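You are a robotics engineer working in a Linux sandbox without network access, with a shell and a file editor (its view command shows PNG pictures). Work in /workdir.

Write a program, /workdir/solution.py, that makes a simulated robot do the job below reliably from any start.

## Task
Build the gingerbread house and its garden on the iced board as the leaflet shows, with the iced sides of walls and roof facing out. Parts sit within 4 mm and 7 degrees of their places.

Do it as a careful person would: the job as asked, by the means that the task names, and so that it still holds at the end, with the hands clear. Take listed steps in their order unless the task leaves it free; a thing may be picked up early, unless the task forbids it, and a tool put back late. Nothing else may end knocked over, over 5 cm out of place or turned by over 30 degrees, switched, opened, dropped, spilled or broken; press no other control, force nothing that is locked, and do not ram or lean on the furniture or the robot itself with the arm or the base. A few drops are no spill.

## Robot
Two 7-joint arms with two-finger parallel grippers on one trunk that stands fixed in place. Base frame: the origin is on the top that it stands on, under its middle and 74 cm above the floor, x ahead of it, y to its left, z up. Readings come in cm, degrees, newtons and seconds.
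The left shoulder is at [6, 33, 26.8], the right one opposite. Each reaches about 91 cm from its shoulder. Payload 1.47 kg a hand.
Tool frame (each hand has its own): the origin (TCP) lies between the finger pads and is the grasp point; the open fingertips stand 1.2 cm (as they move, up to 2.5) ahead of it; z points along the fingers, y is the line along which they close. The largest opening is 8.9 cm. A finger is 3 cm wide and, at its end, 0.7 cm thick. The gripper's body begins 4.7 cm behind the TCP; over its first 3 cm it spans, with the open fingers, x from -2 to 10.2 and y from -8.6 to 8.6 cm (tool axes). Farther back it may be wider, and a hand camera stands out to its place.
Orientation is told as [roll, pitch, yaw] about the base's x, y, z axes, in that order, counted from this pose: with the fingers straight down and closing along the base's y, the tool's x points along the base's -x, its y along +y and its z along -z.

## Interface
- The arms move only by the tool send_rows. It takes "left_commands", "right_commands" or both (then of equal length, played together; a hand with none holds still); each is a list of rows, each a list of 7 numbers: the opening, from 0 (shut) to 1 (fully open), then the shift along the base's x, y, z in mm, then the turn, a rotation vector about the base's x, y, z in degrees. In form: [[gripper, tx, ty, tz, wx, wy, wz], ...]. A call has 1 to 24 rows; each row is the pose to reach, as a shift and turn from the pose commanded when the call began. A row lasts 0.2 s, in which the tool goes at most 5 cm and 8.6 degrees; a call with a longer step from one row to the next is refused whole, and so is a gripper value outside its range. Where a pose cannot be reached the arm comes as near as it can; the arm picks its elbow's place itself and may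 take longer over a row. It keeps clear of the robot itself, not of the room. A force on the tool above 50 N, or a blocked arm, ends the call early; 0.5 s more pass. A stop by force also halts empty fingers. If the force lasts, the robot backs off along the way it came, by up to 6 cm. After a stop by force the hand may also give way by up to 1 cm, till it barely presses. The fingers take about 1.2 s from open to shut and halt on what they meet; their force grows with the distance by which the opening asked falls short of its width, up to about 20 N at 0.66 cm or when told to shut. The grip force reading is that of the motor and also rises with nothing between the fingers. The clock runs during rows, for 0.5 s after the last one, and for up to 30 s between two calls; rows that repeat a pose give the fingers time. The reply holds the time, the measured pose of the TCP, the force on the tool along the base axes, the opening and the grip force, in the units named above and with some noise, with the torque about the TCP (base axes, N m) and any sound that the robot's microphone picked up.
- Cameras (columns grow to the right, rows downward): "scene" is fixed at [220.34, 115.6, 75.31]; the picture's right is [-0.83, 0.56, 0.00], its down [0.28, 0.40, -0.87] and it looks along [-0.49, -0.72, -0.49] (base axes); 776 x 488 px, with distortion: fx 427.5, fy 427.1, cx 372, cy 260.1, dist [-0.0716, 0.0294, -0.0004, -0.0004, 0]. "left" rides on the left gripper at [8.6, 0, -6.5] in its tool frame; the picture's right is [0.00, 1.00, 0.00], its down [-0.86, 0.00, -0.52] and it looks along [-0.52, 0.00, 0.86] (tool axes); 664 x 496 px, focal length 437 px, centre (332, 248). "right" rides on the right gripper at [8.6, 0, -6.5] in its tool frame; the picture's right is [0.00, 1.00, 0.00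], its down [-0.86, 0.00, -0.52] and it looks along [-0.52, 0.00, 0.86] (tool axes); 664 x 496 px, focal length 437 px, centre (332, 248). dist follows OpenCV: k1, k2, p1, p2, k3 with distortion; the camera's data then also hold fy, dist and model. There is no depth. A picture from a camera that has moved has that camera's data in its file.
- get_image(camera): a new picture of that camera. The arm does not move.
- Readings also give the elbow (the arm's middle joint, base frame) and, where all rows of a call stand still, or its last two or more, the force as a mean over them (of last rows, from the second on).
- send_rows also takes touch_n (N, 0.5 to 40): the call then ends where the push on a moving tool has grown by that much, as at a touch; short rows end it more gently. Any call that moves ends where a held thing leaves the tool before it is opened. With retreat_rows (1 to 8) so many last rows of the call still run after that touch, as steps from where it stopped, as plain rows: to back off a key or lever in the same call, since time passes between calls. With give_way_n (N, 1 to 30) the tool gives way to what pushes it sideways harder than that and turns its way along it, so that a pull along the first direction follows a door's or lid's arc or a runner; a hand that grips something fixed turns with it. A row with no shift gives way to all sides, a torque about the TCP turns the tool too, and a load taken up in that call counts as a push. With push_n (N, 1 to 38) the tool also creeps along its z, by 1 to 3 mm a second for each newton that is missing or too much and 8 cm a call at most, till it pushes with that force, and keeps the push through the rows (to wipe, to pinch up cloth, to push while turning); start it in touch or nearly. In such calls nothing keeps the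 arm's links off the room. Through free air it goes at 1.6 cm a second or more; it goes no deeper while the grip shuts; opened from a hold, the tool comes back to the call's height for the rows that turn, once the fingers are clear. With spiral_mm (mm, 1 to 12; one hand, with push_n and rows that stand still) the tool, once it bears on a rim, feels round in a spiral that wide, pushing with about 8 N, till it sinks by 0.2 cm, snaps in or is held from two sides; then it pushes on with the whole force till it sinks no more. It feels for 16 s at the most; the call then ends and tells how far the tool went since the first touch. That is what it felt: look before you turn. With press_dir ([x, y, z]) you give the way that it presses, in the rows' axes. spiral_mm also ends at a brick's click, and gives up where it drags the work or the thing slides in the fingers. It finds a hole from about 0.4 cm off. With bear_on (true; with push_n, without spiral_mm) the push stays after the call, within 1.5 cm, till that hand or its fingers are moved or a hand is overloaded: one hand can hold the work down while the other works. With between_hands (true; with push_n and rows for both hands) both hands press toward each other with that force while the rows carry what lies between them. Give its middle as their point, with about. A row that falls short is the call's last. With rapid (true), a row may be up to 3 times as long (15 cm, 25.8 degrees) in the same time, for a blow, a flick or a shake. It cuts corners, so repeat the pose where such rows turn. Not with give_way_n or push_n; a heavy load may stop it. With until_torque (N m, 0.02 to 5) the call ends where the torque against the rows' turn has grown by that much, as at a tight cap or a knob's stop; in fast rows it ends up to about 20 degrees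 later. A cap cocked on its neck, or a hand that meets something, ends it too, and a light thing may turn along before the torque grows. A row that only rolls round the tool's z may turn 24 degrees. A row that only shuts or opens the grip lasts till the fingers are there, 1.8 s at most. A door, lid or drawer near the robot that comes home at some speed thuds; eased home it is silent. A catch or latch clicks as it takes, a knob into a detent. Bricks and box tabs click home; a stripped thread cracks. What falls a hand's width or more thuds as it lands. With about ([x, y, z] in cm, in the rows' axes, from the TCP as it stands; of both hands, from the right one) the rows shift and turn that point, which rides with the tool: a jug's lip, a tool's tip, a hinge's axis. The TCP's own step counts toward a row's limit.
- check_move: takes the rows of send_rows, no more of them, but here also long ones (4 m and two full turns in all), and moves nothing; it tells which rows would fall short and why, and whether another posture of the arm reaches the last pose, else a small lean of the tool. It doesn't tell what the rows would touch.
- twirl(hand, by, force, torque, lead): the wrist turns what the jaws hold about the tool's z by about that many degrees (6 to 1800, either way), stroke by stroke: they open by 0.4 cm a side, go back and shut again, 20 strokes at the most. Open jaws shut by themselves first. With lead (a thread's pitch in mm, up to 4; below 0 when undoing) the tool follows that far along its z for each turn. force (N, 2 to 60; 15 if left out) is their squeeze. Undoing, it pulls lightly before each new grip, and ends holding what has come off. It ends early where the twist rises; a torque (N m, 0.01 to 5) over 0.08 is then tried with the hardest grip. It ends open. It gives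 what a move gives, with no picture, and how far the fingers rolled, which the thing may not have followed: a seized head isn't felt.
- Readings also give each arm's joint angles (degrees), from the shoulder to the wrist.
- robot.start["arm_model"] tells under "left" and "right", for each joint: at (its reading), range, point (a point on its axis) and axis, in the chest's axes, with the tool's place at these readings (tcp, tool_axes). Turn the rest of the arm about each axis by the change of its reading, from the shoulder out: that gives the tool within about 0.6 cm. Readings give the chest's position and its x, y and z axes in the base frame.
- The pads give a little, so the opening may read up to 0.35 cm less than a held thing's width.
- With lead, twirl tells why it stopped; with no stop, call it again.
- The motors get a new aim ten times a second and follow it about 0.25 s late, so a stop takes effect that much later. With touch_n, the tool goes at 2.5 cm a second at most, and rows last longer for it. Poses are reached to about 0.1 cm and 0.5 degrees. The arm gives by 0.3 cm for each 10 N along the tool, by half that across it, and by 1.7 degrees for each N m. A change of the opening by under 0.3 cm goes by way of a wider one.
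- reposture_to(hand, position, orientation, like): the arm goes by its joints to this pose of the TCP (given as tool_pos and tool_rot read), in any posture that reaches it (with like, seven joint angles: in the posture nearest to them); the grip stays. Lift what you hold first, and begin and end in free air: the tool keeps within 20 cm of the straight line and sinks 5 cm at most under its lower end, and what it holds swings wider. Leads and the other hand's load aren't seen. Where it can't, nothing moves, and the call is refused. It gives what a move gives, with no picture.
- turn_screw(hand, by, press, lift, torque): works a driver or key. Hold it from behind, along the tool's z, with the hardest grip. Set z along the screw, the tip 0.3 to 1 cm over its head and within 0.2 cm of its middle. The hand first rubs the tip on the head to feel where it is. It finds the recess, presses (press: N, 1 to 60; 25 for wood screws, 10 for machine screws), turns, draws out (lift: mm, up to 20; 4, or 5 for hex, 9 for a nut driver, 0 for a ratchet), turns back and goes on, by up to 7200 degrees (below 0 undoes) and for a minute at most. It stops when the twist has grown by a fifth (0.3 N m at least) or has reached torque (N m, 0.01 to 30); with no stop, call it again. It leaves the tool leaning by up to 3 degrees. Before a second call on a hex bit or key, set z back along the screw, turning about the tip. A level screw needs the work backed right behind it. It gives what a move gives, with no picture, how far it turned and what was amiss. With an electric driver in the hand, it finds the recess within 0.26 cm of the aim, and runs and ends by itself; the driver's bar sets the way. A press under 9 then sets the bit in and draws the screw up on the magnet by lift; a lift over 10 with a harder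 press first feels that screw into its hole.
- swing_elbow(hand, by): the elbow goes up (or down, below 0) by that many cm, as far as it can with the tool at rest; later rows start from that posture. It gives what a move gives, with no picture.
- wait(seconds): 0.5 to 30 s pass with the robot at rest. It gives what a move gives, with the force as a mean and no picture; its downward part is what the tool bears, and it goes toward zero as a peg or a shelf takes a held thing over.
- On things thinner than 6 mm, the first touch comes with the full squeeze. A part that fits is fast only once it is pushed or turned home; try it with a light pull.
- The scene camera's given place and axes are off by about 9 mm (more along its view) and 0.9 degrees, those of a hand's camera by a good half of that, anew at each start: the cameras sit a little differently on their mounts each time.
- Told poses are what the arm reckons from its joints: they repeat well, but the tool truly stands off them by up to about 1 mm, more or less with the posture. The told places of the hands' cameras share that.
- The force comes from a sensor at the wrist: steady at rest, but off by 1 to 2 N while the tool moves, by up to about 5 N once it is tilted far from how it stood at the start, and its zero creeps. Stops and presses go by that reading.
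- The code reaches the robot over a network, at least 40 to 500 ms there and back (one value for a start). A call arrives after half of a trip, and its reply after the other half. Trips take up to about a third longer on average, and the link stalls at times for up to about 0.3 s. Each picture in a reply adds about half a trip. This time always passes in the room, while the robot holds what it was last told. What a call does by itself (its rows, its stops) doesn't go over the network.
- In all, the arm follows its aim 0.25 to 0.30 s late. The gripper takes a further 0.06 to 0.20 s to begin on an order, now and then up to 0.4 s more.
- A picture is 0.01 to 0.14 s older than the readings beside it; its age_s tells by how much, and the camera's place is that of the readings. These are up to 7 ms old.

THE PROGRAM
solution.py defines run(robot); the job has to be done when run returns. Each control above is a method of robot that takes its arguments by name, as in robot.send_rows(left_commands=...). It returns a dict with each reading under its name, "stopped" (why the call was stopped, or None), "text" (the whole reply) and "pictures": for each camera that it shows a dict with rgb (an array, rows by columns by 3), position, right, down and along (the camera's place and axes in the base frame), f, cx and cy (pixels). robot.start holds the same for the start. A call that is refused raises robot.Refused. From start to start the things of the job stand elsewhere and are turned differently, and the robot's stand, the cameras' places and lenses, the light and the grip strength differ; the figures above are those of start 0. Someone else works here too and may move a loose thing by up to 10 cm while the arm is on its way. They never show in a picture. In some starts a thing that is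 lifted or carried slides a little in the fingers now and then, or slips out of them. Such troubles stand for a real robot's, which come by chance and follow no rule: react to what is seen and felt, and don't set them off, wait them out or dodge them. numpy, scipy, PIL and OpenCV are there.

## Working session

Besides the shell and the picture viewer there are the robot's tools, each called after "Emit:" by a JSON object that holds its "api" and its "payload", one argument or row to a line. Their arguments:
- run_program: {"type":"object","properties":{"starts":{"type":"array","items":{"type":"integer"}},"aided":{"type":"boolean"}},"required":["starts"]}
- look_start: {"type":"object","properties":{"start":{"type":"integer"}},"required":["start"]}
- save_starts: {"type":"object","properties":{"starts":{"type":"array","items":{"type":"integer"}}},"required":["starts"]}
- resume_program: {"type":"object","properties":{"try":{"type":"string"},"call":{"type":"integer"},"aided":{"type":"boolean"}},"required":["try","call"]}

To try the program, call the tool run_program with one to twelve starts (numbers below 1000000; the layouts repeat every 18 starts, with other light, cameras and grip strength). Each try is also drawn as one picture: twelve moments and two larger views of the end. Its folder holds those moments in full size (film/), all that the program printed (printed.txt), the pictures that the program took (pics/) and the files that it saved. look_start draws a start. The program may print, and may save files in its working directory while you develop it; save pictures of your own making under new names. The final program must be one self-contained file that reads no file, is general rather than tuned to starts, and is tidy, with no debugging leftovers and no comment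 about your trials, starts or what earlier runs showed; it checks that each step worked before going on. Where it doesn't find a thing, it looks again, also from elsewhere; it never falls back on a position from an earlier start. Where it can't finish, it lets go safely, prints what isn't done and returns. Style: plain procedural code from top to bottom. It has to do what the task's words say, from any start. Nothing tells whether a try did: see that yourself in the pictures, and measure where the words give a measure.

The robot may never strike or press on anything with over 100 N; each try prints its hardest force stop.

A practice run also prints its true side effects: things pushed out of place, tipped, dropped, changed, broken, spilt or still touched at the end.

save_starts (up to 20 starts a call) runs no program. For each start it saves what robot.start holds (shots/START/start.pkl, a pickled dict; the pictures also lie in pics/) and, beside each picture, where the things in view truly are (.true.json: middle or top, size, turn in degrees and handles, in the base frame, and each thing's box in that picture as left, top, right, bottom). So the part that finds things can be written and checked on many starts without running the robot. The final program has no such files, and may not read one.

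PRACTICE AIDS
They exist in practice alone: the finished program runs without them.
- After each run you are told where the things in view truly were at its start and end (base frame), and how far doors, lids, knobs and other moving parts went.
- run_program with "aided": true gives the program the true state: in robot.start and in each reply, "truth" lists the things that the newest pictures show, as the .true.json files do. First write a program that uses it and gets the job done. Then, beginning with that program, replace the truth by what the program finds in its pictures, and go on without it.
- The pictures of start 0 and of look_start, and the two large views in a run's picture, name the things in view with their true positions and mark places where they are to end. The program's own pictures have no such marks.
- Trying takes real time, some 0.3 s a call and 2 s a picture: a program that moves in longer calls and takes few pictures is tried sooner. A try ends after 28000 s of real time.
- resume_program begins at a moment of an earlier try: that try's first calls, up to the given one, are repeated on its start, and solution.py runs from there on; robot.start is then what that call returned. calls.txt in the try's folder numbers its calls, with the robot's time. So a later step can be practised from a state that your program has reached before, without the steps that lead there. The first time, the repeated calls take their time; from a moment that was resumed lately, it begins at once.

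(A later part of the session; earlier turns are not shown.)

```bash
cd /workdir && cat src/f_handling.py; echo ------; cat dev/debug.py; echo -----; cat dev/e2.py; echo ----; cat dev/ed.py dev/lg.sh dev/off.py dev/show.py dev/state.py; ls runs
```

```text
# ---------------------------------------------------------------- taking and placing

def holding(arm):
    return arm.squeeze > 1.0


def grip(job, arm, width):
    """Closes the fingers just enough to hold a part, as a hard squeeze breaks it. True if they hold it."""
    for short_by in (0.13, 0.16, 0.19, 0.23):
        set_gap(job, arm, width - short_by)
        if 2.8 < arm.squeeze < 10:
            return True
        if arm.squeeze >= 10:
            width = max(width, arm.gap) + 0.06
        set_gap(job, arm, width + 0.4)
    return False


def still_there(job, view, part):
    """Refines the record of a part from a view just above it. False if it is no longer there."""
    if part.base is not None and part.base.kind in PACKED:
        fit(job, [view], part.base, FLAT_LEEWAY, riders=rack_riders(job, part.base))
        if any(part is rider for rider in rack_riders(job, part.base)):
            return agreement([edge_marks(job, view, part, where(part), 5)], 3.5) > 0.5
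    return fit(job, [view], part, (0.3, 0.3, 0.02, 0.3, 0.3, 5), (12, 8, 5, 3)) > 0.5


def take(job, move):
    """Picks up a part and lifts it clear. True if the hand then holds it."""
    arm, part, hold = move.arm, move.part, move.hold
    park(job, other_arm(job, arm))
    if not travel(job, arm, move.first[0]):
        return False
    glide(job, arm, backed_off(where(part) @ hold.tool, 6), gap=move.gap + 2, rest=1)
    if not still_there(job, take_picture(job, arm), part):
        part.lost = True
        return False
    tool = where(part) @ hold.tool
    glide(job, arm, backed_off(tool, 3.8), gap=move.gap, rest=1)
    if glide(job, arm, backed_off(tool, 0.6), step=0.35, touch_n=4):
        glide(job, arm, tool, step=0.12, touch_n=3)
    if close_to(where(arm), tool, 0.25, 3):
        if grip(job, arm, hold.width):
            planned = inverse(hold.tool)
            offset = difference(planned, inverse(where(arm)) @ where(part), hold.tool[:3, 3])
            part.base, part.local, part.place = arm, nudged(planned, offset * (1, 0, 1, 0, 1, 0), hold.tool[:3, 3]), None
            glide(job, arm, shift(z=0.7) @ where(arm), shift(z=1.5) @ where(arm), shift(z=6) @ where(arm), step=1.2)
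            return True
    set_gap(job, arm, move.gap)
    glide(job, arm, backed_off(where(arm), 6))
    part.lost = True
    return False


def watch(job, move):
    """Brings the other hand's camera to where it sees the held part from its flat side."""
    arm, part = move.arm, move.part
    hand = SimpleNamespace(shape=hand_shape(round(arm.gap, 1)), base=arm, local=np.eye(4))

    def worth(eye):
        return 8 * share_in_sight(job, eye, part, [hand]) + 8 * min(abs(eye[:3, 2] @ where(arm)[:3, 1]), 0.6)

    arm.bound_for = move.last
    view = look_at(job, other_arm(job, arm), middle_of(part) - 3 * Z, (30, 38, 48), (55, 45, 65), worth)
    arm.bound_for = []
    return view


def aim(job, move, side_view):
    """Measures the board and how the part sits in the fingers. Gives the tool's pose at the place."""
    arm, part, base = move.arm, move.part, job.large[move.spot.base]
    views = [take_picture(job, arm)]
    riders = rack_riders(job, base) if base.kind in PACKED else []
    fit(job, views, base, FLAT_LEEWAY, riders=riders)
    if side_view is not None:
        measured = base.local
        fit(job, [side_view], base, FLAT_LEEWAY, riders=riders)
        side_view.eye, base.local = measured @ inverse(base.local) @ side_view.eye, measured
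        views.append(side_view)
    before, agreeing = part.local, agreement([edge_marks(job, view, part, where(part), 3) for view in views])
    if fit(job, views, part, (0.4, 0.03, 0.4, 0.3, 6, 0.3), (14, 8, 5, 3), axes=where(arm)[:3, :3]) < agreeing + 0.08:
        part.local = before
    return where(base) @ move.target @ inverse(part.local)


def push_home(job, move, tool):
    """Lowers the part into its place, feeling round for the opening if it meets the rim. True if it is home."""
    arm, lift = move.arm, move.spot.lift
    across = unit(where(arm)[:3, 1] * (1, 1, 0))
    ways = [spin(Z, yaw) @ across for yaw in (0, 180, 90, 270, 45, 225, 135, 315)]
    for offset in [0 * Z] + [0.07 * way for way in ways] + [0.14 * way for way in ways[:2]]:
        aimed = pose(offset) @ tool
        glide(job, arm, shift(z=lift + 0.3) @ aimed, step=0.3, touch_n=4)
        for force in (1.5, 2.5, 3.5):
            glide(job, arm, shift(z=-0.25) @ aimed, step=0.1, touch_n=force)
            if not 0.2 < where(arm)[2, 3] - tool[2, 3] < lift - 0.3:
                break
        if not holding(arm):
            return False
        if where(arm)[2, 3] - tool[2, 3] < 0.25:
            return True
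        glide(job, arm, shift(z=tool[2, 3] + lift + 0.3 - where(arm)[2, 3]) @ where(arm))
    return False


def put(job, move):
    """Carries the held part to its place, fits it and lets go. True if it went home."""
    arm, part, base = move.arm, move.part, job.large[move.spot.base]
    if not (holding(arm) and travel(job, arm, move.last[0]) and holding(arm)):
        return False
    side_view = watch(job, move)
    tool = aim(job, move, side_view)
    glide(job, arm, shift(z=move.hover) @ tool)
    for _ in range(3):
        glide(job, arm, shift(z=move.spot.lift + 1) @ tool, step=0.5, touch_n=4)
        side_view = side_view and take_picture(job, side_view.arm)
        tool = aim(job, move, side_view)
        if holding(arm) and push_home(job, move, tool):
            set_gap(job, arm, move.release)
            part.base, part.local = base, min(move.spot.poses, key=lambda frame: apart(frame, move.target)[1])
            glide(job, arm, backed_off(where(arm), 2), step=0.3)
            glide(job, arm, backed_off(where(arm), 5))
            move.views = [take_picture(job, one) for one in job.arms if one is arm or side_view]
            park(job, other_arm(job, arm))
            return True
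    return False


def bring(job, part, spot):
    move = plan_move(job, part, spot)
    if move is None or not take(job, move):
        return False
    if not put(job, move):
        raise RuntimeError("put failed")
    fit(job, move.views, part, (0.3, 0.3, 0.3, 4, 4, 4))
    return True


def stopovers(job, part):
    """Places where a part can stand upright for a new grip, nearest first."""
    if part.kind == "cane":
        poses = [frame for x, y in RACK_HOLES for frame in either_way(shift(x, y, SLOT_FLOOR), 8)]
        return [place("a hole in the rack", part.kind, poses, base="garden rack")]
    return [place("the rack", part.kind, either_way(shift(10, 1, DECK), 8), 0.0, base="garden rack")]


def run(robot):
    job = SimpleNamespace(robot=robot, arms=[load_arm(robot.start, hand) for hand in ("left", "right")],
                          things=[], large={})
    note_readings(job, robot.start)
    add_thing(job, "trunk", np.eye(4))
    views = survey(job)
    for kind in ("chimney", "cane", "cane"):
        find(job, add_thing(job, kind, shift(z=-50)), views)
    for spot in leaflet_steps():
        part = [one for one in job.things if one.kind == spot.kind and one.place is None][0]
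        if plan_move(job, part, spot) is None:
            any(bring(job, part, stopover) for stopover in stopovers(job, part))
        if bring(job, part, spot):
            part.place = spot
    for arm in job.arms:
        park(job, arm)
------


# ======== debug add-on
import pickle, time, traceback, sys
np.set_printoptions(precision=2, suppress=True, linewidth=200)
DBG = SimpleNamespace(job=None, t=0, truth=None, log=[], out=[], t0=time.time(), n=0)
NAMES = {'back gable':'gable with window','front gable':'gable with doorway','wall':'side wall cookie','roof':'roof cookie','door':'red door cookie','chimney':'chimney cookie','tree foot':'tree cookie with a foot','tree tip':'tree cookie with a tip','cane':'candy cane','board':'iced board','purple gumdrop':'gumdrop','orange gumdrop':'gumdrop'}
def say(*a):
    DBG.out.append(f"[{DBG.n} {DBG.t:.0f}s/{time.time()-DBG.t0:.0f} p{len(DBG.log)-1}] " + ' '.join(f'{x:.2f}' if isinstance(x, (float, np.floating)) else str(x) for x in a))
def off(thing):
    T = [t for t in DBG.truth or [] if t['name'] == NAMES.get(thing.kind)]
    if not T: return ''
    t = min(T, key=lambda t: np.linalg.norm(t['centre'] - middle_of(thing)))
    return f"true-est {np.array(t['centre']) - middle_of(thing)} " + f"y{t['yaw']:.0f} t{t['tilt']}"
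def state(job):
    idx = lambda b: None if b is None else b.hand if hasattr(b, 'hand') else [k for k, t in enumerate(job.things) if t is b][0]
    return dict(things=[(t.kind, t.local.copy(), idx(t.base), t.place and t.place.name, t.lost) for t in job.things], arms=[dict(vars(a)) for a in job.arms])
def wrap(name, show):
    f = globals()[name]
    def g(*a, **k):
        t = time.process_time(); r = f(*a, **k); t = time.process_time() - t
        m = show(r, *a, **k)
        if m is not None: say(name, *m, *([f'cpu {t:.1f}'] if t > 1 else []))
        return r
    globals()[name] = g
_fit = fit
def fit(job, views, thing, *a, **k):
    s = where(thing); r = _fit(job, views, thing, *a, **k); who = sys._getframe(1).f_code.co_name
    if who not in ('calibrate', 'pin_down'): say('  fit', who, thing.kind, [v.k for v in views], r, difference(s, where(thing), thing.shape.middle), off(thing))
    return r
_tp = take_picture
def take_picture(job, arm):
    v = _tp(job, arm); v.k = len(DBG.log); DBG.job = job
    p = dict(DBG.pic); p['rgb'] = cv2.imencode('.jpg', p['rgb'][..., ::-1], [cv2.IMWRITE_JPEG_QUALITY, 97, cv2.IMWRITE_JPEG_SAMPLING_FACTOR, cv2.IMWRITE_JPEG_SAMPLING_FACTOR_444])[1]
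    DBG.log.append(dict(name=sys._getframe(1).f_code.co_name, hand=arm.hand, pic=p, truth=DBG.truth, state=state(job), n=DBG.n))
    return v
wrap('locate', lambda r, views, p, near=None: None if near is not None else (r[0], r[1][:2, 3], angle_about(Z, X, r[1][:3, 0])))
wrap('calibrate', lambda r, job, arm, v: (arm.hand, r, difference(np.eye(4), arm.mount_error), off(job.board)))
wrap('travel', lambda r, job, arm, q: None if r else ('FAILED', arm.hand, arm.posture, q))
wrap('look_at', lambda r, job, arm, spot, *a: None if r else ('NO VIEW', arm.hand, spot))
wrap('pin_down', lambda r, job, v, p: (p.kind, r, middle_of(p), where(p)[2, :3], off(p)))
wrap('plan_move', lambda m, job, p, s, *a: ('=====', s.name, *((m.arm.hand, m.hold.cost, m.cost, m.total, 'gap', m.gap, m.release, 'hover', m.hover) if m else ['NONE'])))
wrap('take', lambda r, job, m: (r, 'gap', m.arm.gap, m.arm.asked_gap, m.arm.squeeze, off(m.part)))
wrap('push_home', lambda r, job, m, tool: (r, difference(tool, where(m.arm)),  off(m.part)))
wrap('put', lambda r, job, m: (r, off(m.part)))
_run = run
def run(robot):
    def spy(name):
        f = getattr(robot, name)
        def g(**k):
            DBG.n += 1
            try: r = f(**k)
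            except robot.Refused as e: say('REFUSED', name, str(e)[:150]); raise
            DBG.t = r.get('time_s', DBG.t); T = r.get('truth')
            if T: DBG.truth = T['things'] if isinstance(T, dict) else T
            if name == 'get_image': DBG.pic = r['pictures'][k['camera']]
            h = k.get('hand') or ('left' if 'left_commands' in k else 'right')
            extra = [l for l in r['text'].split('\n') if 'sound' in l.lower() or 'heard' in l.lower()]
            if r.get('stopped') or extra: say('    stop', name, h, r.get(h + '_tool_pos'), r.get(h + '_wrist_force'), r.get(h + '_finger_gap'), r.get(h + '_grasp_force'), str(r.get('stopped')).split(';')[0].replace('the force on the tool changed by as much as was asked', 'touch')[:140], extra or '')
            if name == 'reposture_to':
                dq = np.abs(np.array(r[h + '_joint angles']) - k['like']).max()
                if dq > 15: say('    posture off', h, dq)
            return r
        setattr(robot, name, g)
    for n in ('send_rows', 'reposture_to', 'get_image', 'wait'): spy(n)
    try: _run(robot)
    except Exception: say(traceback.format_exc()); print(traceback.format_exc()[-600:])
    say('END'); print(DBG.out[-1])
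    open('log.txt', 'w').write('\n'.join(DBG.out) + '\n')
    pickle.dump(dict(log=DBG.log, end=DBG.job and state(DBG.job)), open('log.pkl', 'wb'))
-----
def run(robot):
    job=restored(robot);left,right=job.arms;R={}
    sr=robot.send_rows
    def s2(**k):
        r=sr(**k);R['r']=r;R['crash']=R.get('crash') or 'heard' in r['text'];return r
    robot.send_rows=s2
    def goto(arm,kind,i):
        part=[p for p in job.things if p.kind==kind][i];R['crash']=False
        for h in sorted(HOLDS[kind],key=lambda h:h.cost):
            T=where(part)@h.tool
            q=T[2,2]<-.9 and room_for_hand(job,part,T,h.width)[1]>0.1 and reach(job,arm,[backed_off(T,6),T],arm.posture)
            if q: break
        travel(job,arm,q[0]);glide(job,arm,backed_off(T,4),gap=h.width+1.4,rest=1);glide(job,arm,T,step=.8);print('==',kind);return h,T
    def rd(arm): r=R['r'];return f"{r[arm.hand+'_grasp_force']}N/{arm.gap}"+('!' if R['crash'] else '')
    def leave(arm,h,T): glide(job,arm,T);set_gap(job,arm,h.width+1.4);glide(job,arm,backed_off(T,8))
    def squeeze(arm,kind,i,amounts=(.1,.2,.3,.4,.45,.5,.55,.6,.7)):
        h,T=goto(arm,kind,i);o=[]
        for a in amounts:
            set_gap(job,arm,h.width-a);o.append(f'{a}:'+rd(arm));glide(job,arm,rest=8);o.append(rd(arm))
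            if R['crash']:break
            set_gap(job,arm,h.width+1)
        print(' '.join(o));leave(arm,h,T)
    def shove(arm,kind,i,d):
        h,T=goto(arm,kind,i);o=[];set_gap(job,arm,h.width-.22)
        for k in range(9):
            note_readings(job,robot.send_rows(**{arm.hand+'_commands':[[arm.asked_gap/FULL_GAP,*(T[:3,:3]@d).tolist(),0,0,0]]*3}))
            o.append(f'{k+1}:{(arm.force@T[:3,:3])@d:.1f}'+('!' if R['crash'] else ''))
            if R['crash']:break
        print(d,' '.join(o));set_gap(job,arm,h.width+2.4);leave(arm,h,T)
    for a in job.arms: glide(job,a,shift(z=max(0,35-where(a)[2,3]))@where(a))

    goto(left,'cane',1);goto(right,'tree tip',0);rg=np.random.default_rng(1);out=[]
    def rows(gs): note_readings(job,robot.send_rows(left_commands=[[(.96+g)/FULL_GAP,0,0,0,0,0,0] for g in gs],right_commands=[[(.6+g)/FULL_GAP,0,0,0,0,0,0] for g in gs]));return R['r']
    for k in range(120):
        s=(.08,.13,.18,.24)[k%4];p=rg.uniform(.3,1.5);t=rows([p])['time_s'];g=(left.gap-.96,right.gap-.6);r=rows([-s])
        out.append((s,p,*g,r['time_s']-t,r['left_grasp_force'],r['right_grasp_force']))
    np.savetxt('grip.txt',out,fmt='%.2f')
----
import glob
def rep(a,b,n=1):
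    hits=[f for f in sorted(glob.glob('/workdir/src/*.py')) if a in open(f).read()]
    c=sum(open(f).read().count(a) for f in hits)
    assert c==n or (n==0 and c),(c,a)
    for f in hits: s=open(f).read();open(f,'w').write(s.replace(a,b))
def func(name,new):
    import re
    for f in sorted(glob.glob('/workdir/src/*.py')):
        s=open(f).read();m=re.search(r'^def '+name+r'\(.*?(?=\n\n\n|\n?\Z)',s,re.S|re.M)
        if m:
            new=new.strip('\n');open(f,'w').write(s[:m.start()]+new+s[m.end()+(0 if new else 3):]);return
    raise KeyError(name)
#!/bin/bash
# lg.sh run [egrep -v pattern]
cat runs/$1*/log.txt | grep -Ev "${2:-zzzz}" | uniq | sed -E 's/ [0-9]+s\/[0-9]+ / /; s/ +/ /g; s/\[ /[/g; s/ \]/]/g; s/([ [-])0\./\1./g; s/true-est/Δ/; s/stopped in row/row/; s/\((left|right) hand\)//; s/send_rows //' | cut -c1-200
import sys,time; sys.path.insert(0,'dev')
from util import *
import glob
for f in sorted(glob.glob('src/*.py')): exec(open(f).read())
np.set_printoptions(precision=2,suppress=True,linewidth=170)
class Fake:
    def get_image(self,camera): return dict(pictures={camera:self.p})
def mkjob(d):
    job=SimpleNamespace(robot=Fake(),arms=[load_arm(d,h) for h in('left','right')],things=[]);note_readings(job,d);return job
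def mkview(job,l):
    p=dict(l['pic']);p['rgb']=cv2.imdecode(p['rgb'],1);job.robot.p=p
    arm=job.arms[l['hand']=='right'];arm.gap=l['gap'];arm.local=l['tool'];arm.posture=l['q']
    v=take_picture(job,arm);v.name=l['name'];return v
def yaw(T): return angle_about(Z,X,T[:3,0])
def draw(job,v,things=None,sc=1,crop=None):
    im=cv2.resize(v.rgb.astype(np.uint8),None,fx=sc,fy=sc,interpolation=cv2.INTER_CUBIC)
    for t in things or job.things:
        if t.kind in('trunk','clutter'):continue
        P=carry(where(t),RIMS[0] if t.kind=='board' else outline(v,t.shape,where(t))[0])
        P=P[~hidden(v.eye,P,things_but(job,t)+v.hands)]
        for q in (project(v,P)+.5)*sc-.5:
            if abs(q).max()<5000: cv2.circle(im,tuple(np.round(q).astype(int).tolist()),1 if sc>1 else 0,(0,0,255),-1)
    if crop:
        q=((project(v,point_of(where(things[0]),things[0].shape.middle)))*sc).astype(int);q=np.clip(q,crop,np.array(im.shape[1::-1])-crop)
        im=im[q[1]-crop:q[1]+crop,q[0]-crop:q[0]+crop]
    return im
def loadrun(r):
    return pickle.load(open(glob.glob(f'runs/{r}*/log.pkl')[0] if not glob.glob(f'runs/{r}/log.pkl') else f'runs/{r}/log.pkl','rb'))
def job_of(st):
    job=SimpleNamespace(robot=Fake(),arms=[SimpleNamespace(**a) for a in st['arms']],things=[],large={})
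    for k,l,b,p,lost in st['things']:
        t=add_thing(job,k,l.copy());t.lost=lost
        if p: t.place=[s for s in leaflet_steps() if s.name==p][0]
        if k in PATTERNS: job.large[k]=t
    for t,(k,l,b,p,lost) in zip(job.things,st['things']): t.base=None if b is None else job.arms[b=='right'] if isinstance(b,str) else job.things[b]
    job.board=job.large.get('board');return job
def at(D,k):
    l=D['log'][k];job=job_of(l['state']);p=dict(l['pic']);p['rgb']=cv2.imdecode(p['rgb'],1)[...,::-1].copy();job.robot.p=p
    v=take_picture(job,job.arms[l['hand']=='right']);v.truth=l['truth'];v.name=l['name'];return job,v
# show.py run scale cols k1 k2 ...   (overlay uses the state at the next picture with +k)
exec(open('dev/off.py').read())
D=loadrun(sys.argv[1]);ims=[];ks=[]
for a in sys.argv[4:]: ks+=[str(i) for i in range(*map(int,a.split(':')))] if ':' in a else [a]
for a in ks:
    job,v=at(D,abs(int(a)))
    ims.append(v.rgb.astype(np.uint8) if a[0]=='-' else draw(job,v))
mont(ims,cols=int(sys.argv[3]),scale=float(sys.argv[2]),labels=ks)
# state.py run picture -> v/state.py : literal job state for resumed runs
import pickle,sys,glob,base64,zlib
D=pickle.load(open((glob.glob(f'runs/{sys.argv[1]}/log.pkl')+glob.glob(f'runs/{sys.argv[1]}*/log.pkl'))[0],'rb'));l=D['log'][int(sys.argv[2])]
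print('call',l['n'])
open('v/state.py','w').write(f'''
import pickle,base64,zlib
def restored(robot):
    st=pickle.loads(zlib.decompress(base64.b64decode({base64.b64encode(zlib.compress(pickle.dumps(l['state'])))!r})))
    job=SimpleNamespace(robot=robot,arms=[SimpleNamespace(**a) for a in st['arms']],things=[],large={{}})
    for k,l,b,p,lost in st['things']:
        t=add_thing(job,k,l.copy());t.lost=lost
        if p: t.place=[s for s in leaflet_steps() if s.name==p][0]
        if k in PATTERNS: job.large[k]=t
    for t,(k,l,b,p,lost) in zip(job.things,st['things']): t.base=None if b is None else job.arms[b=='right'] if isinstance(b,str) else job.things[b]
    job.board=job.large.get('board');note_readings(job,robot.wait(seconds=0.5));return job
''')
002_start1
003_start1
004_start1
005_start0
005_start8
006_start1
007_start1
008_start1
009_start1
010_start1
011_start1
012_start1
```

```bash
cd /workdir && dev/lg.sh 012 "fit |locate" | head -150; ls runs/012_start1 runs/011_start1 runs/010_start1; head -5 runs/012_start1/calls.txt
```

```text
[29 p11] calibrate left True [-.09 -.38 -.58 -.36 .17 -.07] Δ [-.06 -.06 .] y90 t0
[37 p14] calibrate right True [-.39 .53 .04 .02 1.05 -.2] Δ [-. -.06 .01] y90 t0
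[42 p16] pin_down chimney True [44.87 47.76 2.05] [-. . 1.] Δ [.03 -.06 .05] y137 t0
[46 p18] pin_down cane True [30.06 43.33 .47] [. 1. .] Δ [.04 -.03 .03] y-156 t90 cpu 1.2
[50 p20] pin_down cane True [48.88 54.88 .49] [-. 1. -.] Δ [-.08 -.08 .01] y-89 t90 cpu 1.1
[50 p20] plan_move ===== gable with the window right .00 .00 1.00 gap 2.10 2.10 hover 2.20
[65 p21] take True gap .68 .53 3.90 Δ [. -.08 .14] y85 t1
[77 p25] stop right [35.31, 1.95, 11.02] [.1, -.1, .0] .68 3.70 row 18 : touch 
[77 p25] push_home True [-.02 -.01 -.01 -.12 -.17 -.19] Δ [.15 -. .06] y-90 t0
[83 p27] put True Δ [.14 -.03 .05] y-90 t0 cpu 1.1
[83 p27] plan_move ===== left wall right .00 .00 1.13 gap 2.10 2.10 hover 9.20
[93 p28] take True gap .72 .54 4.50 Δ [-.03 .02 -1.4] y85 t1
[95 p28] posture off right 28.15
[104 p32] stop right [39.5, -2.66, 8.6] [.1, -.4, -.5] .68 3.60 row 17 : touch 
[104 p32] push_home True [.05 .01 .07 -.04 .03 -.07] Δ [.04 -.13 -.04] y-1 t0
[110 p34] put True Δ [.09 -.12 .03] y0 t0
[110 p34] plan_move ===== right wall right .00 .00 .88 gap 2.10 2.10 hover 9.20
[126 p35] take False gap 2.12 2.10 .10 Δ [.07 -.08 .06] y85 t0
[126 p35] plan_move ===== gable with the doorway right .00 .00 .75 gap 2.10 2.10 hover 8.20
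[142 p36] take False gap 2.12 2.10 .00 Δ [-.17 .2 .03] y85 t3
[142 p36] plan_move ===== door left .00 .00 .76 gap 2.10 2.10 hover 2.20
[151 p37] take True gap .72 .57 4.00 Δ [.01 -.07 -.06] y90 t0
[161 p41] stop left [45.84, 3.74, 6.17] [-.6, .3, .4] .72 3.70 row 16 : touch 
[161 p41] push_home True [.05 -.02 .12 -.11 -.12 -.04] Δ [.06 -.11 -.1] y180 t2
[167 p43] put True Δ [.02 -.13 .02] y-180 t0
[167 p43] plan_move ===== left roof right .00 .20 1.52 gap 2.10 2.10 hover 2.20
[175 p44] stop right [43.24, -20.93, 8.7] [.2, .3, -.5] .00 1.10 None ['heard: crash']
[184 p44] take False gap 2.08 2.10 .10 Δ [-7.4 .8 .1] y85 t0
[184 p44] plan_move ===== right roof left .00 .20 1.35 gap 2.10 2.10 hover 2.20
[188 p45] take False gap 4.08 4.10 .10 Δ [-7.45 .66 .06] y85 t0
[188 p45] plan_move ===== chimney left .50 .50 1.26 gap 4.00 4.00 hover 2.20
[188 p45] plan_move ===== chimney left .50 .50 1.26 gap 4.00 4.00 hover 2.20
[202 p46] take True gap 2.56 2.37 4.00 Δ [.05 -. .01] y137 t0
[212 p50] push_home True [-.02 . -.24 .05 .24 -.13] Δ [-.05 -.04 .02] y-90 t1
[218 p52] put True Δ [1.12 2.07 -9.72] y-68 t0 cpu 1.4
[218 p52] plan_move ===== left tree foot left .00 .00 .74 gap 2.00 2.00 hover 2.20
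[227 p53] take True gap .60 .47 2.90 Δ [-.06 -.05 .01] y90 t0
[237 p57] stop left [47.56, -7.3, 6.01] [-.2, .2, .4] .60 3.70 row 16 : touch 
[237 p57] push_home True [.05 -.03 .15 .01 .09 -.01] Δ [-.01 .1 -.06] y90 t2
[243 p59] put True Δ [.03 -.03 -.] y90 t0 cpu 1.2
[243 p59] plan_move ===== right tree foot left .00 .00 .84 gap 2.00 2.00 hover 2.20
[251 p60] take True gap .60 .47 3.90 Δ [-.02 -.05 .01] y90 t0
[261 p64] stop left [47.48, 11.44, 7.14] [-.4, .1, .3] .60 4.60 row 6 : touch 
[264 p64] stop left [47.44, 11.45, 7.13] [-.1, .1, .4] .60 4.30 row 6 : touch 
[267 p64] stop left [47.62, 11.44, 7.12] [-.5, .2, .0] .60 4.20 row 6 : touch 
[270 p64] stop left [47.49, 11.36, 7.0] [-.8, -.6, .4] .60 4.70 row 8 : touch 
[273 p64] stop left [47.54, 11.43, 7.11] [-.3, .4, .7] .60 4.20 row 7 : touch 
[276 p64] stop left [47.48, 11.46, 7.11] [-.3, .1, .0] .60 4.40 row 5 : touch 
[279 p64] stop left [47.58, 11.49, 7.11] [-.7, -.2, .7] .60 4.30 row 6 : touch 
[282 p64] stop left [47.57, 11.41, 7.09] [-.5, .3, .8] .60 4.00 row 7 : touch 
[285 p64] stop left [47.48, 11.49, 7.1] [-.5, .3, .6] .60 4.50 row 6 : touch 
[288 p64] stop left [47.27, 11.42, 7.27] [.7, -.1, .4] .60 3.90 row 4 : touch 
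[291 p64] stop left [47.61, 11.43, 7.12] [-.5, -.3, .8] .60 4.20 row 6 : touch 
[292 p64] push_home False [.18 -. 1.54 -.4 .01 -.03] Δ [.03 . .05] y90 t4
[297 p66] stop left [47.54, 11.74, 7.0] [-.6, -.2, .2] .60 4.40 row 6 : touch 
[300 p66] stop left [47.42, 11.75, 7.03] [-.2, -.3, .2] .60 4.00 row 5 : touch 
[303 p66] stop left [47.63, 11.8, 7.12] [-.4, -.4, .2] .60 3.90 row 5 : touch 
[306 p66] stop left [47.53, 11.7, 6.03] [-.1, -.1, .5] .60 4.20 row 16 : touch 
[306 p66] push_home True [.03 -.08 .18 .09 .17 .04] Δ [-.04 .15 -.2] y90 t1
[312 p68] put True Δ [-.01 -.03 -.02] y90 t0 cpu 1.4
[312 p68] plan_move ===== left tree tip left .00 .91 1.73 gap 2.00 2.00 hover 5.75
[320 p69] take True gap .60 .47 3.90 Δ [.04 -.06 .04] y90 t1
[332 p73] stop left [47.44, -7.55, 9.49] [-.6, .0, .6] .60 4.50 row 5 : touch 
[332 p73] push_home True [-.02 -.05 -.01 .23 .14 -.09] Δ [.05 -.05 -.03] y179 t1
[338 p75] put True Δ [.02 -.07 .06] y179 t0
[338 p75] plan_move ===== right tree tip NONE
[338 p75] plan_move ===== the rack left .00 .00 .87 gap 2.00 2.00 hover 1.00
[346 p76] take True gap .60 .47 4.00 Δ [.05 -.03 -.01] y90 t0
[356 p80] stop left [45.98, 40.97, 9.25] [-.2, .0, .5] .60 4.20 row 5 : touch 
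[356 p80] push_home True [-.04 -.03 .04 .07 .16 -.15] Δ [-.06 -.11 .04] y134 t0
[362 p82] put True Δ [-.11 -.14 .08] y134 t0 cpu 1.0
[362 p82] plan_move ===== right tree tip NONE
[362 p82] plan_move ===== left candy cane NONE
[362 p82] plan_move ===== a hole in the rack left .00 .00 1.56 gap 2.36 2.36 hover 2.20 cpu 1.1
[368 p83] stop left [30.73, 44.4, 2.82] [-.4, .0, .5] 2.40 .00 row 5 : touch 
[370 p83] take True gap 1.00 .83 2.50 Δ [-1.8 4.94 .] y-161 t90
[371 p83] REFUSED reposture_to it found no way there; nothing moved
[382 p87] push_home True [.01 .01 -.2 .2 -.07 .05] Δ [-.18 .11 4.63] y-2 t4
[388 p89] put True Δ [.27 5.52 -.14] y-11 t7 cpu 1.1
[388 p89] plan_move ===== left candy cane left .00 .00 .56 gap 2.36 2.36 hover 2.20
[391 p90] take False gap 4.40 4.36 .00 Δ [-.61 4.47 -.18] y-34 t7
[391 p90] plan_move ===== right candy cane left .00 .00 .84 gap 2.36 2.36 hover 2.20
[394 p91] take False gap 4.40 4.36 .20 Δ [-.61 4.44 -.19] y-34 t7
[394 p91] plan_move ===== gumdrop 1 left .00 .18 .75 gap 3.20 3.20 hover 1.80
[394 p91] plan_move ===== gumdrop 1 left .00 .18 .75 gap 3.20 3.20 hover 1.80
[406 p92] take True gap 1.80 1.61 2.90 Δ [.07 -.02 .04] y90 t0
[416 p96] push_home True [.01 -.05 -.23 .14 .11 -.16] Δ [.04 -.02 -.09] y92 t3
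[422 p98] put True Δ [.04 -.07 -.33] y92 t0 cpu 1.1
[422 p98] plan_move ===== gumdrop 2 left .00 .18 1.14 gap 3.20 3.20 hover 1.80
[422 p98] plan_move ===== gumdrop 2 left .00 .18 1.14 gap 3.20 3.20 hover 1.80
[434 p99] take True gap 1.80 1.61 3.20 Δ [-2.78 -25.21 -7.09] y92 t0
[444 p103] stop left [50.72, .31, 5.32] [-.4, -.1, .4] 1.80 3.00 row 8 : touch 
[447 p103] push_home True [-.05 -.01 -.22 .01 -.01 -.08] Δ [.07 -3.61 -.12] y92 t0
[453 p105] put True Δ [.02 -3.63 -.34] y92 t0 cpu 1.1
[453 p105] plan_move ===== gumdrop 3 left .00 .18 .78 gap 3.20 3.20 hover 1.80
[453 p105] plan_move ===== gumdrop 3 left .00 .18 .78 gap 3.20 3.20 hover 1.80
[463 p106] take True gap 1.80 1.64 1.70 Δ [-2.65 -37.28 -7.17] y92 t0
[473 p110] push_home True [-.04 .01 -.27 -.21 .09 .13] Δ [.06 -7.24 -.06] y92 t0
[479 p112] put True Δ [.02 -7.25 -.33] y92 t0
[479 p112] plan_move ===== gumdrop 4 left .00 .18 .78 gap 3.20 3.20 hover 1.80
[491 p113] take True gap 1.80 1.61 3.70 Δ [-2.63 -43.35 -7.13] y92 t0
[501 p117] push_home True [-.01 .01 -.28 .18 -.1 -.13] Δ [.06 -10.86 .01] y92 t0
[507 p119] put True Δ [.06 -10.84 -.27] y92 t0
[508 p119] END
runs/010_start1:
calls.txt
film
film.png
log.pkl
log.txt
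pics
printed.txt
solution.py

runs/011_start1:
calls.txt
film
film.png
grip.txt
log.pkl
log.txt
pics
printed.txt
solution.py

runs/012_start1:
calls.txt
film
film.png
log.pkl
log.txt
pics
printed.txt
solution.py
1 1.2 s send_rows
2 4.4 s reposture_to
3 4.6 s get_image
4 5.6 s send_rows
5 10.0 s reposture_to
```

```bash
cd /workdir && sort -n runs/011_start1/grip.txt | awk 'NR%2==0' | column -c 200; for r in 007 008 009 010; do echo == $r; cut -c1-900 runs/${r}_start1/printed.txt | head -30; done
```

```text
== 007
Traceback (most recent call last):
  File "solution.py", line 1551, in run
    try: _run(robot)
         ~~~~^^^^^^^
  File "solution.py", line 1477, in run
    find(job, add_thing(job, kind, shift(z=-50)), views)
    ~~~~^^^^^^^^^^^^^^^^^^^^^^^^^^^^^^^^^^^^^^^^^^^^^^^^
  File "solution.py", line 1189, in find
    for _, frame in sightings(job, views, part):
                    ~~~~~~~~~^^^^^^^^^^^^^^^^^^
  File "solution.py", line 1125, in sightings
    for view in views:
                ^^^^^
TypeError: 'NoneType' object is not iterable

[78 167s/198 p32] END
== 008
Traceback (most recent call last):
  File "solution.py", line 1551, in run
    try: _run(robot)
         ~~~~^^^^^^^
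  File "solution.py", line 1482, in run
    if bring(job, part, spot):
       ~~~~~^^^^^^^^^^^^^^^^^
  File "solution.py", line 1457, in bring
    raise RuntimeError("put failed")
RuntimeError: put failed

[178 315s/464 p51] END
== 009
== back gable
0.1:1.6N/0.72 1.7N/0.72 0.2:18.8N/0.72 18.1N/0.72 0.3:8.3N/0.72 8.0N/0.72 0.4:19.2N/0.72 20.0N/0.72 0.45:18.3N/0.6! 18.0N/0.6!
== wall
0.1:2.4N/0.72 2.2N/0.72 0.2:0.1N/0.52! 0.1N/0.52!
== wall
[0. 0. 1.] 1:-2.2 2:-4.2 3:-5.4 4:-7.1 5:-7.0 6:-7.3 7:-7.2 8:-7.5 9:-7.3
== roof
[0. 1. 0.] 1:-0.0!
== front gable
[1. 0. 0.] 1:-0.2 2:-2.2 3:-2.7 4:-3.1 5:-3.4 6:-3.4 7:-4.0 8:-3.6 9:-3.9
== tree tip
0.1:2.9N/0.6 2.3N/0.6 0.2:3.7N/0.6 4.5N/0.6 0.3:8.5N/0.6 9.4N/0.6 0.4:21.7N/0.6 21.5N/0.6 0.45:21.8N/0.6 21.8N/0.6 0.5:22.0N/0.6 21.6N/0.6 0.55:21.4N/0.6 21.2N/0.6 0.6:21.6N/0.6 21.7N/0.6 0.7:21.1N/0.6 21.7N/0.6
== tree foot
0.1:4.0N/0.6 4.7N/0.6 0.2:4.6N/0.6 3.8N/0.6 0.3:8.4N/0.6 8.0N/0.6 0.4:21.8N/0.6! 21.2N/0.6!
== door
[0. 1. 0.] 1:-0.7 2:-2.3 3:-3.4 4:-3.6 5:-4.0 6:-4.1 7:-3.6 8:-3.3 9:-4.0
== purple gumdrop
0.1:2.1N/1.8 1.8N/1.8 0.2:3.9N/1.8 3.4N/1.8
== orange gumdrop
0.3:6.4N/1.8 5.8N/1.8
== purple gumdrop
0.7:15.0N/1.8 15.0N/1.8
== cane
0.1:2.5N/0.96 3.2N/0.96 0.2:12.6N/0.96 13.3N/0.96 0.3:14.4N/0.96 13.6N/0.96 0.4:8.0N/0.96 7.7N/0.96 0.45:14.9N/0.96 15.1N/0.96 0.5:15.2N/0.96 14.6N/0.96 0.55:12.2N/0.96 11.8N/0.96 0.6:15.2N/0.96 15.5N/0.96 0.7:14.6N/0.96 15.1N/0.96
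== chimney
0.1:0.0N/2.56 0.1N/2.56 0.2:3.6N/2.56 3.2N/2.56 0.3:4.1N/2.56 3.7N/2.56 0.4:8.3N/2.56 8.7N/2.56 0.45:8.7N/2.56 8.9N/2.56 0.5:10.6N/2.56 10.0N/2.56 0.55:11.3N/2.56 10.4N/2.56 0.6:12.3N/2.56 12.9N/2.56 0.7:13.1N/2.56 12.8N/2.56
time_s: 404.0
left_tool_pos: [44.81, 47.76, 12.5]
left_tool_rot: [-0.1, 0.1, 137.3]
left_wrist_force: [-0.2, 0.0, -0.1]
== 010
== tree tip
A 1.6 1.7 6.9N/0.6 4.1N/0.6 4.7N/0.6 4.7N/0.6 4.2N/0.6 4.2N/0.6 4.5N/0.6 4.0N/0.6 4.4N/0.6
B 0.8 2.1 5.2N/0.6 21.5N/0.6 4.3N/0.6 4.4N/0.6 21.7N/0.6 3.7N/0.6 3.5N/0.6 4.9N/0.6 5.1N/0.6
C 1.6 3.9 21.8N/0.6 4.2N/0.6 22.0N/0.6 4.8N/0.6 21.7N/0.6 21.8N/0.6 5.8N/0.6 5.9N/0.6 4.4N/0.6
D 1.08 1.5 4.2N/0.6 6.4N/0.6 4.4N/0.6 4.3N/0.6 4.5N/0.6 4.2N/0.6 4.3N/0.6 4.1N/0.6 4.0N/0.6
E 1.6 2.8 4.1N/0.6 4.6N/0.6 6.3N/0.6 4.5N/0.6 5.1N/0.6 5.2N/0.6 21.8N/0.6 4.6N/0.6 4.4N/0.6
F 1.6 1.7 3.9N/0.6 4.2N/0.6 4.0N/0.6 4.3N/0.6 4.4N/0.6 3.6N/0.6 4.2N/0.6 4.5N/0.6 4.2N/0.6
G 0.8 1.7 8.8N/0.6 9.6N/0.6 21.3N/0.6 9.1N/0.6 21.3N/0.6 9.1N/0.6 8.9N/0.6 8.9N/0.6 21.3N/0.6
[150 275s/420 p-1] ENDbash: column: command not found
```

```bash
cd /workdir && sort -n runs/011_start1/grip.txt | awk '{printf "%s|", $0; if (NR%4==0) print ""}' | sed 's/0\././g'; cat dev/e1.py | tail -22; grep -n "^    goto(left" -A8 runs/010_start1/solution.py | head; sed -n '/for a in job.arms: glide(job,a,shift(z=max(0,35/,/debug add-on/p' runs/010_start1/solution.py; tail -32 runs/009_start1/printed.txt
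```

```text
.08 .35 .36 .40 1.30 .00 .20|.08 .43 .44 .36 1.70 .00 .00|.08 .46 .44 .48 1.10 .10 .00|.08 .48 .48 .48 1.30 .00 .10|
.08 .49 .52 .48 1.70 .10 2.20|.08 .53 .52 .48 1.80 .00 .10|.08 .61 .64 .60 1.10 .00 .00|.08 .63 .64 .60 1.10 .00 .20|
.08 .67 .64 .68 1.30 .10 .20|.08 .70 .68 .68 1.30 .10 .10|.08 .75 .72 .72 1.30 .10 .10|.08 .75 .76 .72 1.30 .00 .00|
.08 .78 .76 .80 1.10 .00 .00|.08 .91 .88 .88 1.30 .10 .10|.08 .96 1.00 1.00 1.20 .00 .30|.08 1.05 1.04 1.08 1.30 .10 .10|
.08 1.07 1.04 1.08 1.30 .00 .20|.08 1.08 1.08 1.04 1.30 .00 .10|.08 1.09 1.12 1.08 1.30 .10 .20|.08 1.11 1.12 1.08 1.30 .10 .00|
.08 1.20 1.24 1.20 1.30 .00 .00|.08 1.27 1.24 1.28 1.30 .10 .10|.08 1.27 1.28 1.32 1.30 .00 .00|.08 1.30 1.24 1.28 1.30 .00 .10|
.08 1.30 1.32 1.28 1.30 .10 .30|.08 1.31 1.24 1.28 1.70 .10 .80|.08 1.33 1.32 1.28 1.30 .00 .10|.08 1.37 1.40 1.40 1.30 .10 .10|
.08 1.45 1.48 1.48 1.30 .10 .10|.08 1.50 1.48 1.52 1.30 .10 .00|.13 .31 .28 .20 1.50 .00 .00|.13 .31 .36 .20 2.20 .00 4.20|
.13 .33 .32 .40 1.10 .20 4.00|.13 .38 .36 .40 1.20 .00 .10|.13 .59 .60 .60 1.10 .00 3.90|.13 .59 .64 .60 1.30 .00 .00|
.13 .64 .60 .60 1.60 .00 3.60|.13 .64 .64 .60 1.10 .10 4.40|.13 .68 .72 .64 1.10 .00 .10|.13 .71 .76 .72 1.10 .00 .00|
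.13 .78 .80 .80 1.10 .00 4.00|.13 .81 .76 .80 1.10 .10 3.90|.13 .81 .80 .80 1.40 .00 3.70|.13 .81 .84 .84 1.30 .00 .10|
.13 .82 .84 .80 1.40 .00 .00|.13 .91 .88 .92 1.40 .10 3.90|.13 .93 .92 .88 1.30 .00 3.90|.13 1.06 1.08 1.04 1.40 .10 .10|
.13 1.17 1.12 1.20 1.30 .10 4.00|.13 1.22 1.24 1.24 1.40 .10 .10|.13 1.23 1.28 1.20 1.30 .00 4.50|.13 1.25 1.24 1.20 1.10 .10 3.70|
.13 1.26 1.24 1.32 1.30 .00 3.90|.13 1.28 1.32 1.32 1.30 .10 3.40|.13 1.32 1.36 1.32 1.30 .00 4.10|.13 1.33 1.36 1.32 1.30 .10 3.70|
.13 1.40 1.40 1.40 1.30 .10 3.80|.13 1.44 1.44 1.40 1.30 .10 3.60|.13 1.46 1.44 1.48 1.50 .10 4.10|.13 1.46 1.44 1.52 1.40 .10 4.20|
.18 .47 .44 .48 1.60 .00 4.30|.18 .48 .44 .48 1.30 .00 3.90|.18 .53 .52 .48 1.30 .00 5.00|.18 .54 .52 .48 1.30 .00 3.60|
.18 .56 .52 .60 1.20 .00 4.20|.18 .61 .56 .64 1.30 .10 .10|.18 .61 .64 .60 1.30 .00 .00|.18 .66 .68 .68 1.30 .00 4.50|
.18 .76 .72 .76 1.10 .10 .00|.18 .85 .88 .88 1.30 .00 4.40|.18 .88 .92 .88 1.30 .10 4.50|.18 .91 .96 .88 1.50 .10 4.30|
.18 .92 .96 .88 1.30 .10 4.80|.18 .95 .92 .88 1.30 .00 4.40|.18 .95 .96 .96 1.30 .10 .00|.18 1.01 .96 1.00 1.40 .10 4.00|
.18 1.01 1.04 1.00 1.30 .20 4.20|.18 1.04 1.00 1.00 1.30 .00 3.80|.18 1.07 1.08 1.08 1.30 .00 4.00|.18 1.10 1.12 1.04 1.30 .00 .00|
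.18 1.12 1.08 1.08 1.30 .00 4.40|.18 1.13 1.08 1.16 1.30 .00 .00|.18 1.14 1.20 1.08 1.30 .10 .10|.18 1.20 1.24 1.20 1.30 .00 4.50|
.18 1.22 1.20 1.20 1.30 .00 3.90|.18 1.29 1.24 1.28 1.50 .00 4.10|.18 1.29 1.28 1.28 1.30 .10 4.70|.18 1.29 1.32 1.28 1.30 .00 .20|
.18 1.34 1.32 1.36 1.30 .00 .00|.18 1.35 1.36 1.40 1.30 .00 3.90|.24 .33 .32 .40 1.10 .20 6.00|.24 .37 .32 .40 1.30 .00 21.20|
.24 .39 .32 .36 1.10 .00 .10|.24 .40 .44 .40 1.40 .00 21.50|.24 .44 .48 .40 1.10 .10 6.80|.24 .45 .44 .48 1.50 .10 .10|
.24 .50 .52 .52 1.10 .20 .10|.24 .51 .56 .44 1.60 .00 .00|.24 .54 .52 .52 1.10 .20 .00|.24 .55 .56 .60 1.10 .00 18.30|
.24 .61 .60 .60 1.10 .10 18.20|.24 .61 .60 .60 1.30 .00 21.90|.24 .63 .64 .60 1.40 .00 21.60|.24 .79 .76 .80 1.30 .00 21.50|
.24 .81 .80 .80 1.30 .10 .10|.24 .84 .84 .88 1.40 .00 21.70|.24 .85 .84 .80 1.30 .00 .00|.24 .87 .88 .88 1.30 .10 2.00|
.24 .88 .92 .88 1.80 .00 21.70|.24 .95 .92 .88 1.90 .10 21.60|.24 1.06 1.00 1.04 1.30 .20 .10|.24 1.07 1.08 1.08 1.80 .20 21.80|
.24 1.16 1.12 1.20 1.90 .10 21.60|.24 1.17 1.20 1.20 1.30 .10 .10|.24 1.20 1.24 1.20 2.00 .10 21.40|.24 1.24 1.24 1.28 1.80 .00 21.30|
.24 1.36 1.36 1.40 1.80 .00 21.20|.24 1.40 1.36 1.40 1.90 .00 22.20|.24 1.44 1.44 1.40 1.80 .00 21.30|.24 1.48 1.52 1.48 1.90 .10 21.20|
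            if q: break
        travel(job,arm,q[0]);glide(job,arm,backed_off(T,4),gap=h.width+1.4,rest=1);glide(job,arm,T,step=.8);print('==',kind);return h,T
    def rd(arm): r=R['r'];return f"{r[arm.hand+'_grasp_force']}N/{arm.gap}"+('!' if R['crash'] else '')
    def leave(arm,h,T): glide(job,arm,T);set_gap(job,arm,h.width+1.4);glide(job,arm,backed_off(T,8))
    def squeeze(arm,kind,i,amounts=(.1,.2,.3,.4,.45,.5,.55,.6,.7)):
        h,T=goto(arm,kind,i);o=[]
        for a in amounts:
            set_gap(job,arm,h.width-a);o.append(f'{a}:'+rd(arm));glide(job,arm,rest=8);o.append(rd(arm))
            if R['crash']:break
            set_gap(job,arm,h.width+1)
        print(' '.join(o));leave(arm,h,T)
    def shove(arm,kind,i,d):
        h,T=goto(arm,kind,i);o=[];set_gap(job,arm,h.width-.22)
        for k in range(9):
            note_readings(job,robot.send_rows(**{arm.hand+'_commands':[[arm.asked_gap/FULL_GAP,*(T[:3,:3]@d).tolist(),0,0,0]]*3}))
            o.append(f'{k+1}:{(arm.force@T[:3,:3])@d:.1f}'+('!' if R['crash'] else ''))
            if R['crash']:break
        print(d,' '.join(o));set_gap(job,arm,h.width+2.4);leave(arm,h,T)
    for a in job.arms: glide(job,a,shift(z=max(0,35-where(a)[2,3]))@where(a))
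    squeeze(right,'back gable',0);squeeze(right,'wall',0);shove(right,'wall',1,Z);shove(right,'roof',0,Y);shove(right,'front gable',0,X)
    squeeze(left,'tree tip',0);squeeze(left,'tree foot',1);shove(left,'door',0,Y);squeeze(left,'purple gumdrop',0,(.1,.2));squeeze(left,'orange gumdrop',0,(.3,));squeeze(left,'purple gumdrop',1,(.7,));squeeze(left,'cane',0);squeeze(left,'chimney',0)
    print(R['r']['text'][:300],list(R['r']))
    for a in job.arms: glide(job,a,shift(z=max(0,35-where(a)[2,3]))@where(a))

    arm=left;h,T=goto(arm,'tree tip',0);w=h.width
    def rows(gs,dz=0): note_readings(job,robot.send_rows(left_commands=[[(w+g)/FULL_GAP,0,0,dz*(k%2),0,0,0] for k,g in enumerate(gs)]))
    for name,pre,gs,dz in(('A',[1],[-.22]*3,0),('B',[1,.15],[-.22]*3,0),('C',[1],list(np.linspace(.9,-.22,13))+[-.22]*2,0),('D',[.5],[-.22]*3,0),('E',[1],[.12,.12,.12,-.22,-.22,-.22],0),('F',[1],[-.1]*3,0),('G',[1,.1],[-.35]*3,0)):
        o=[]
        for k in range(9):
            for p in pre: rows([p]*2)
            g=arm.gap;t=R['r']['time_s'];rows(gs,dz);o.append(rd(arm))
        print(name,g,round(R['r']['time_s']-t,1),' '.join(o))


# ======== debug add-on
[0. 0. 1.] 1:-2.2 2:-4.2 3:-5.4 4:-7.1 5:-7.0 6:-7.3 7:-7.2 8:-7.5 9:-7.3
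== roof
[0. 1. 0.] 1:-0.0!
== front gable
[1. 0. 0.] 1:-0.2 2:-2.2 3:-2.7 4:-3.1 5:-3.4 6:-3.4 7:-4.0 8:-3.6 9:-3.9
== tree tip
0.1:2.9N/0.6 2.3N/0.6 0.2:3.7N/0.6 4.5N/0.6 0.3:8.5N/0.6 9.4N/0.6 0.4:21.7N/0.6 21.5N/0.6 0.45:21.8N/0.6 21.8N/0.6 0.5:22.0N/0.6 21.6N/0.6 0.55:21.4N/0.6 21.2N/0.6 0.6:21.6N/0.6 21.7N/0.6 0.7:21.1N/0.6 21.7N/0.6
== tree foot
0.1:4.0N/0.6 4.7N/0.6 0.2:4.6N/0.6 3.8N/0.6 0.3:8.4N/0.6 8.0N/0.6 0.4:21.8N/0.6! 21.2N/0.6!
== door
[0. 1. 0.] 1:-0.7 2:-2.3 3:-3.4 4:-3.6 5:-4.0 6:-4.1 7:-3.6 8:-3.3 9:-4.0
== purple gumdrop
0.1:2.1N/1.8 1.8N/1.8 0.2:3.9N/1.8 3.4N/1.8
== orange gumdrop
0.3:6.4N/1.8 5.8N/1.8
== purple gumdrop
0.7:15.0N/1.8 15.0N/1.8
== cane
0.1:2.5N/0.96 3.2N/0.96 0.2:12.6N/0.96 13.3N/0.96 0.3:14.4N/0.96 13.6N/0.96 0.4:8.0N/0.96 7.7N/0.96 0.45:14.9N/0.96 15.1N/0.96 0.5:15.2N/0.96 14.6N/0.96 0.55:12.2N/0.96 11.8N/0.96 0.6:15.2N/0.96 15.5N/0.96 0.7:14.6N/0.96 15.1N/0.96
== chimney
0.1:0.0N/2.56 0.1N/2.56 0.2:3.6N/2.56 3.2N/2.56 0.3:4.1N/2.56 3.7N/2.56 0.4:8.3N/2.56 8.7N/2.56 0.45:8.7N/2.56 8.9N/2.56 0.5:10.6N/2.56 10.0N/2.56 0.55:11.3N/2.56 10.4N/2.56 0.6:12.3N/2.56 12.9N/2.56 0.7:13.1N/2.56 12.8N/2.56
time_s: 404.0
left_tool_pos: [44.81, 47.76, 12.5]
left_tool_rot: [-0.1, 0.1, 137.3]
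left_wrist_force: [-0.2, 0.0, -0.1]
left_moment: [0.0, -0.04, -0.01]
left_finger_gap: 4.0
left_grasp_force: 0.0
left_joint angles: [3.9, -1.8, -24.7, 137.3, -1.0, 44.2, -62.8]
left_elbow: [10.0, 34.88, 56.19]
right_t ['stopped', 'text', 'time_s', 'left_tool_pos', 'left_tool_rot', 'left_wrist_force', 'left_moment', 'left_finger_gap', 'left_grasp_force', 'left_joint angles', 'left_elbow', 'right_tool_pos', 'right_tool_rot', 'right_wrist_force', 'right_moment', 'right_finger_gap', 'right_grasp_force', 'right_joint angles', 'right_elbow', "left joints allow a turn about the tool's z of", 'chest position', 'chest axes', 'truth', 'pictures']
[241 404s/616 p-1] END
```

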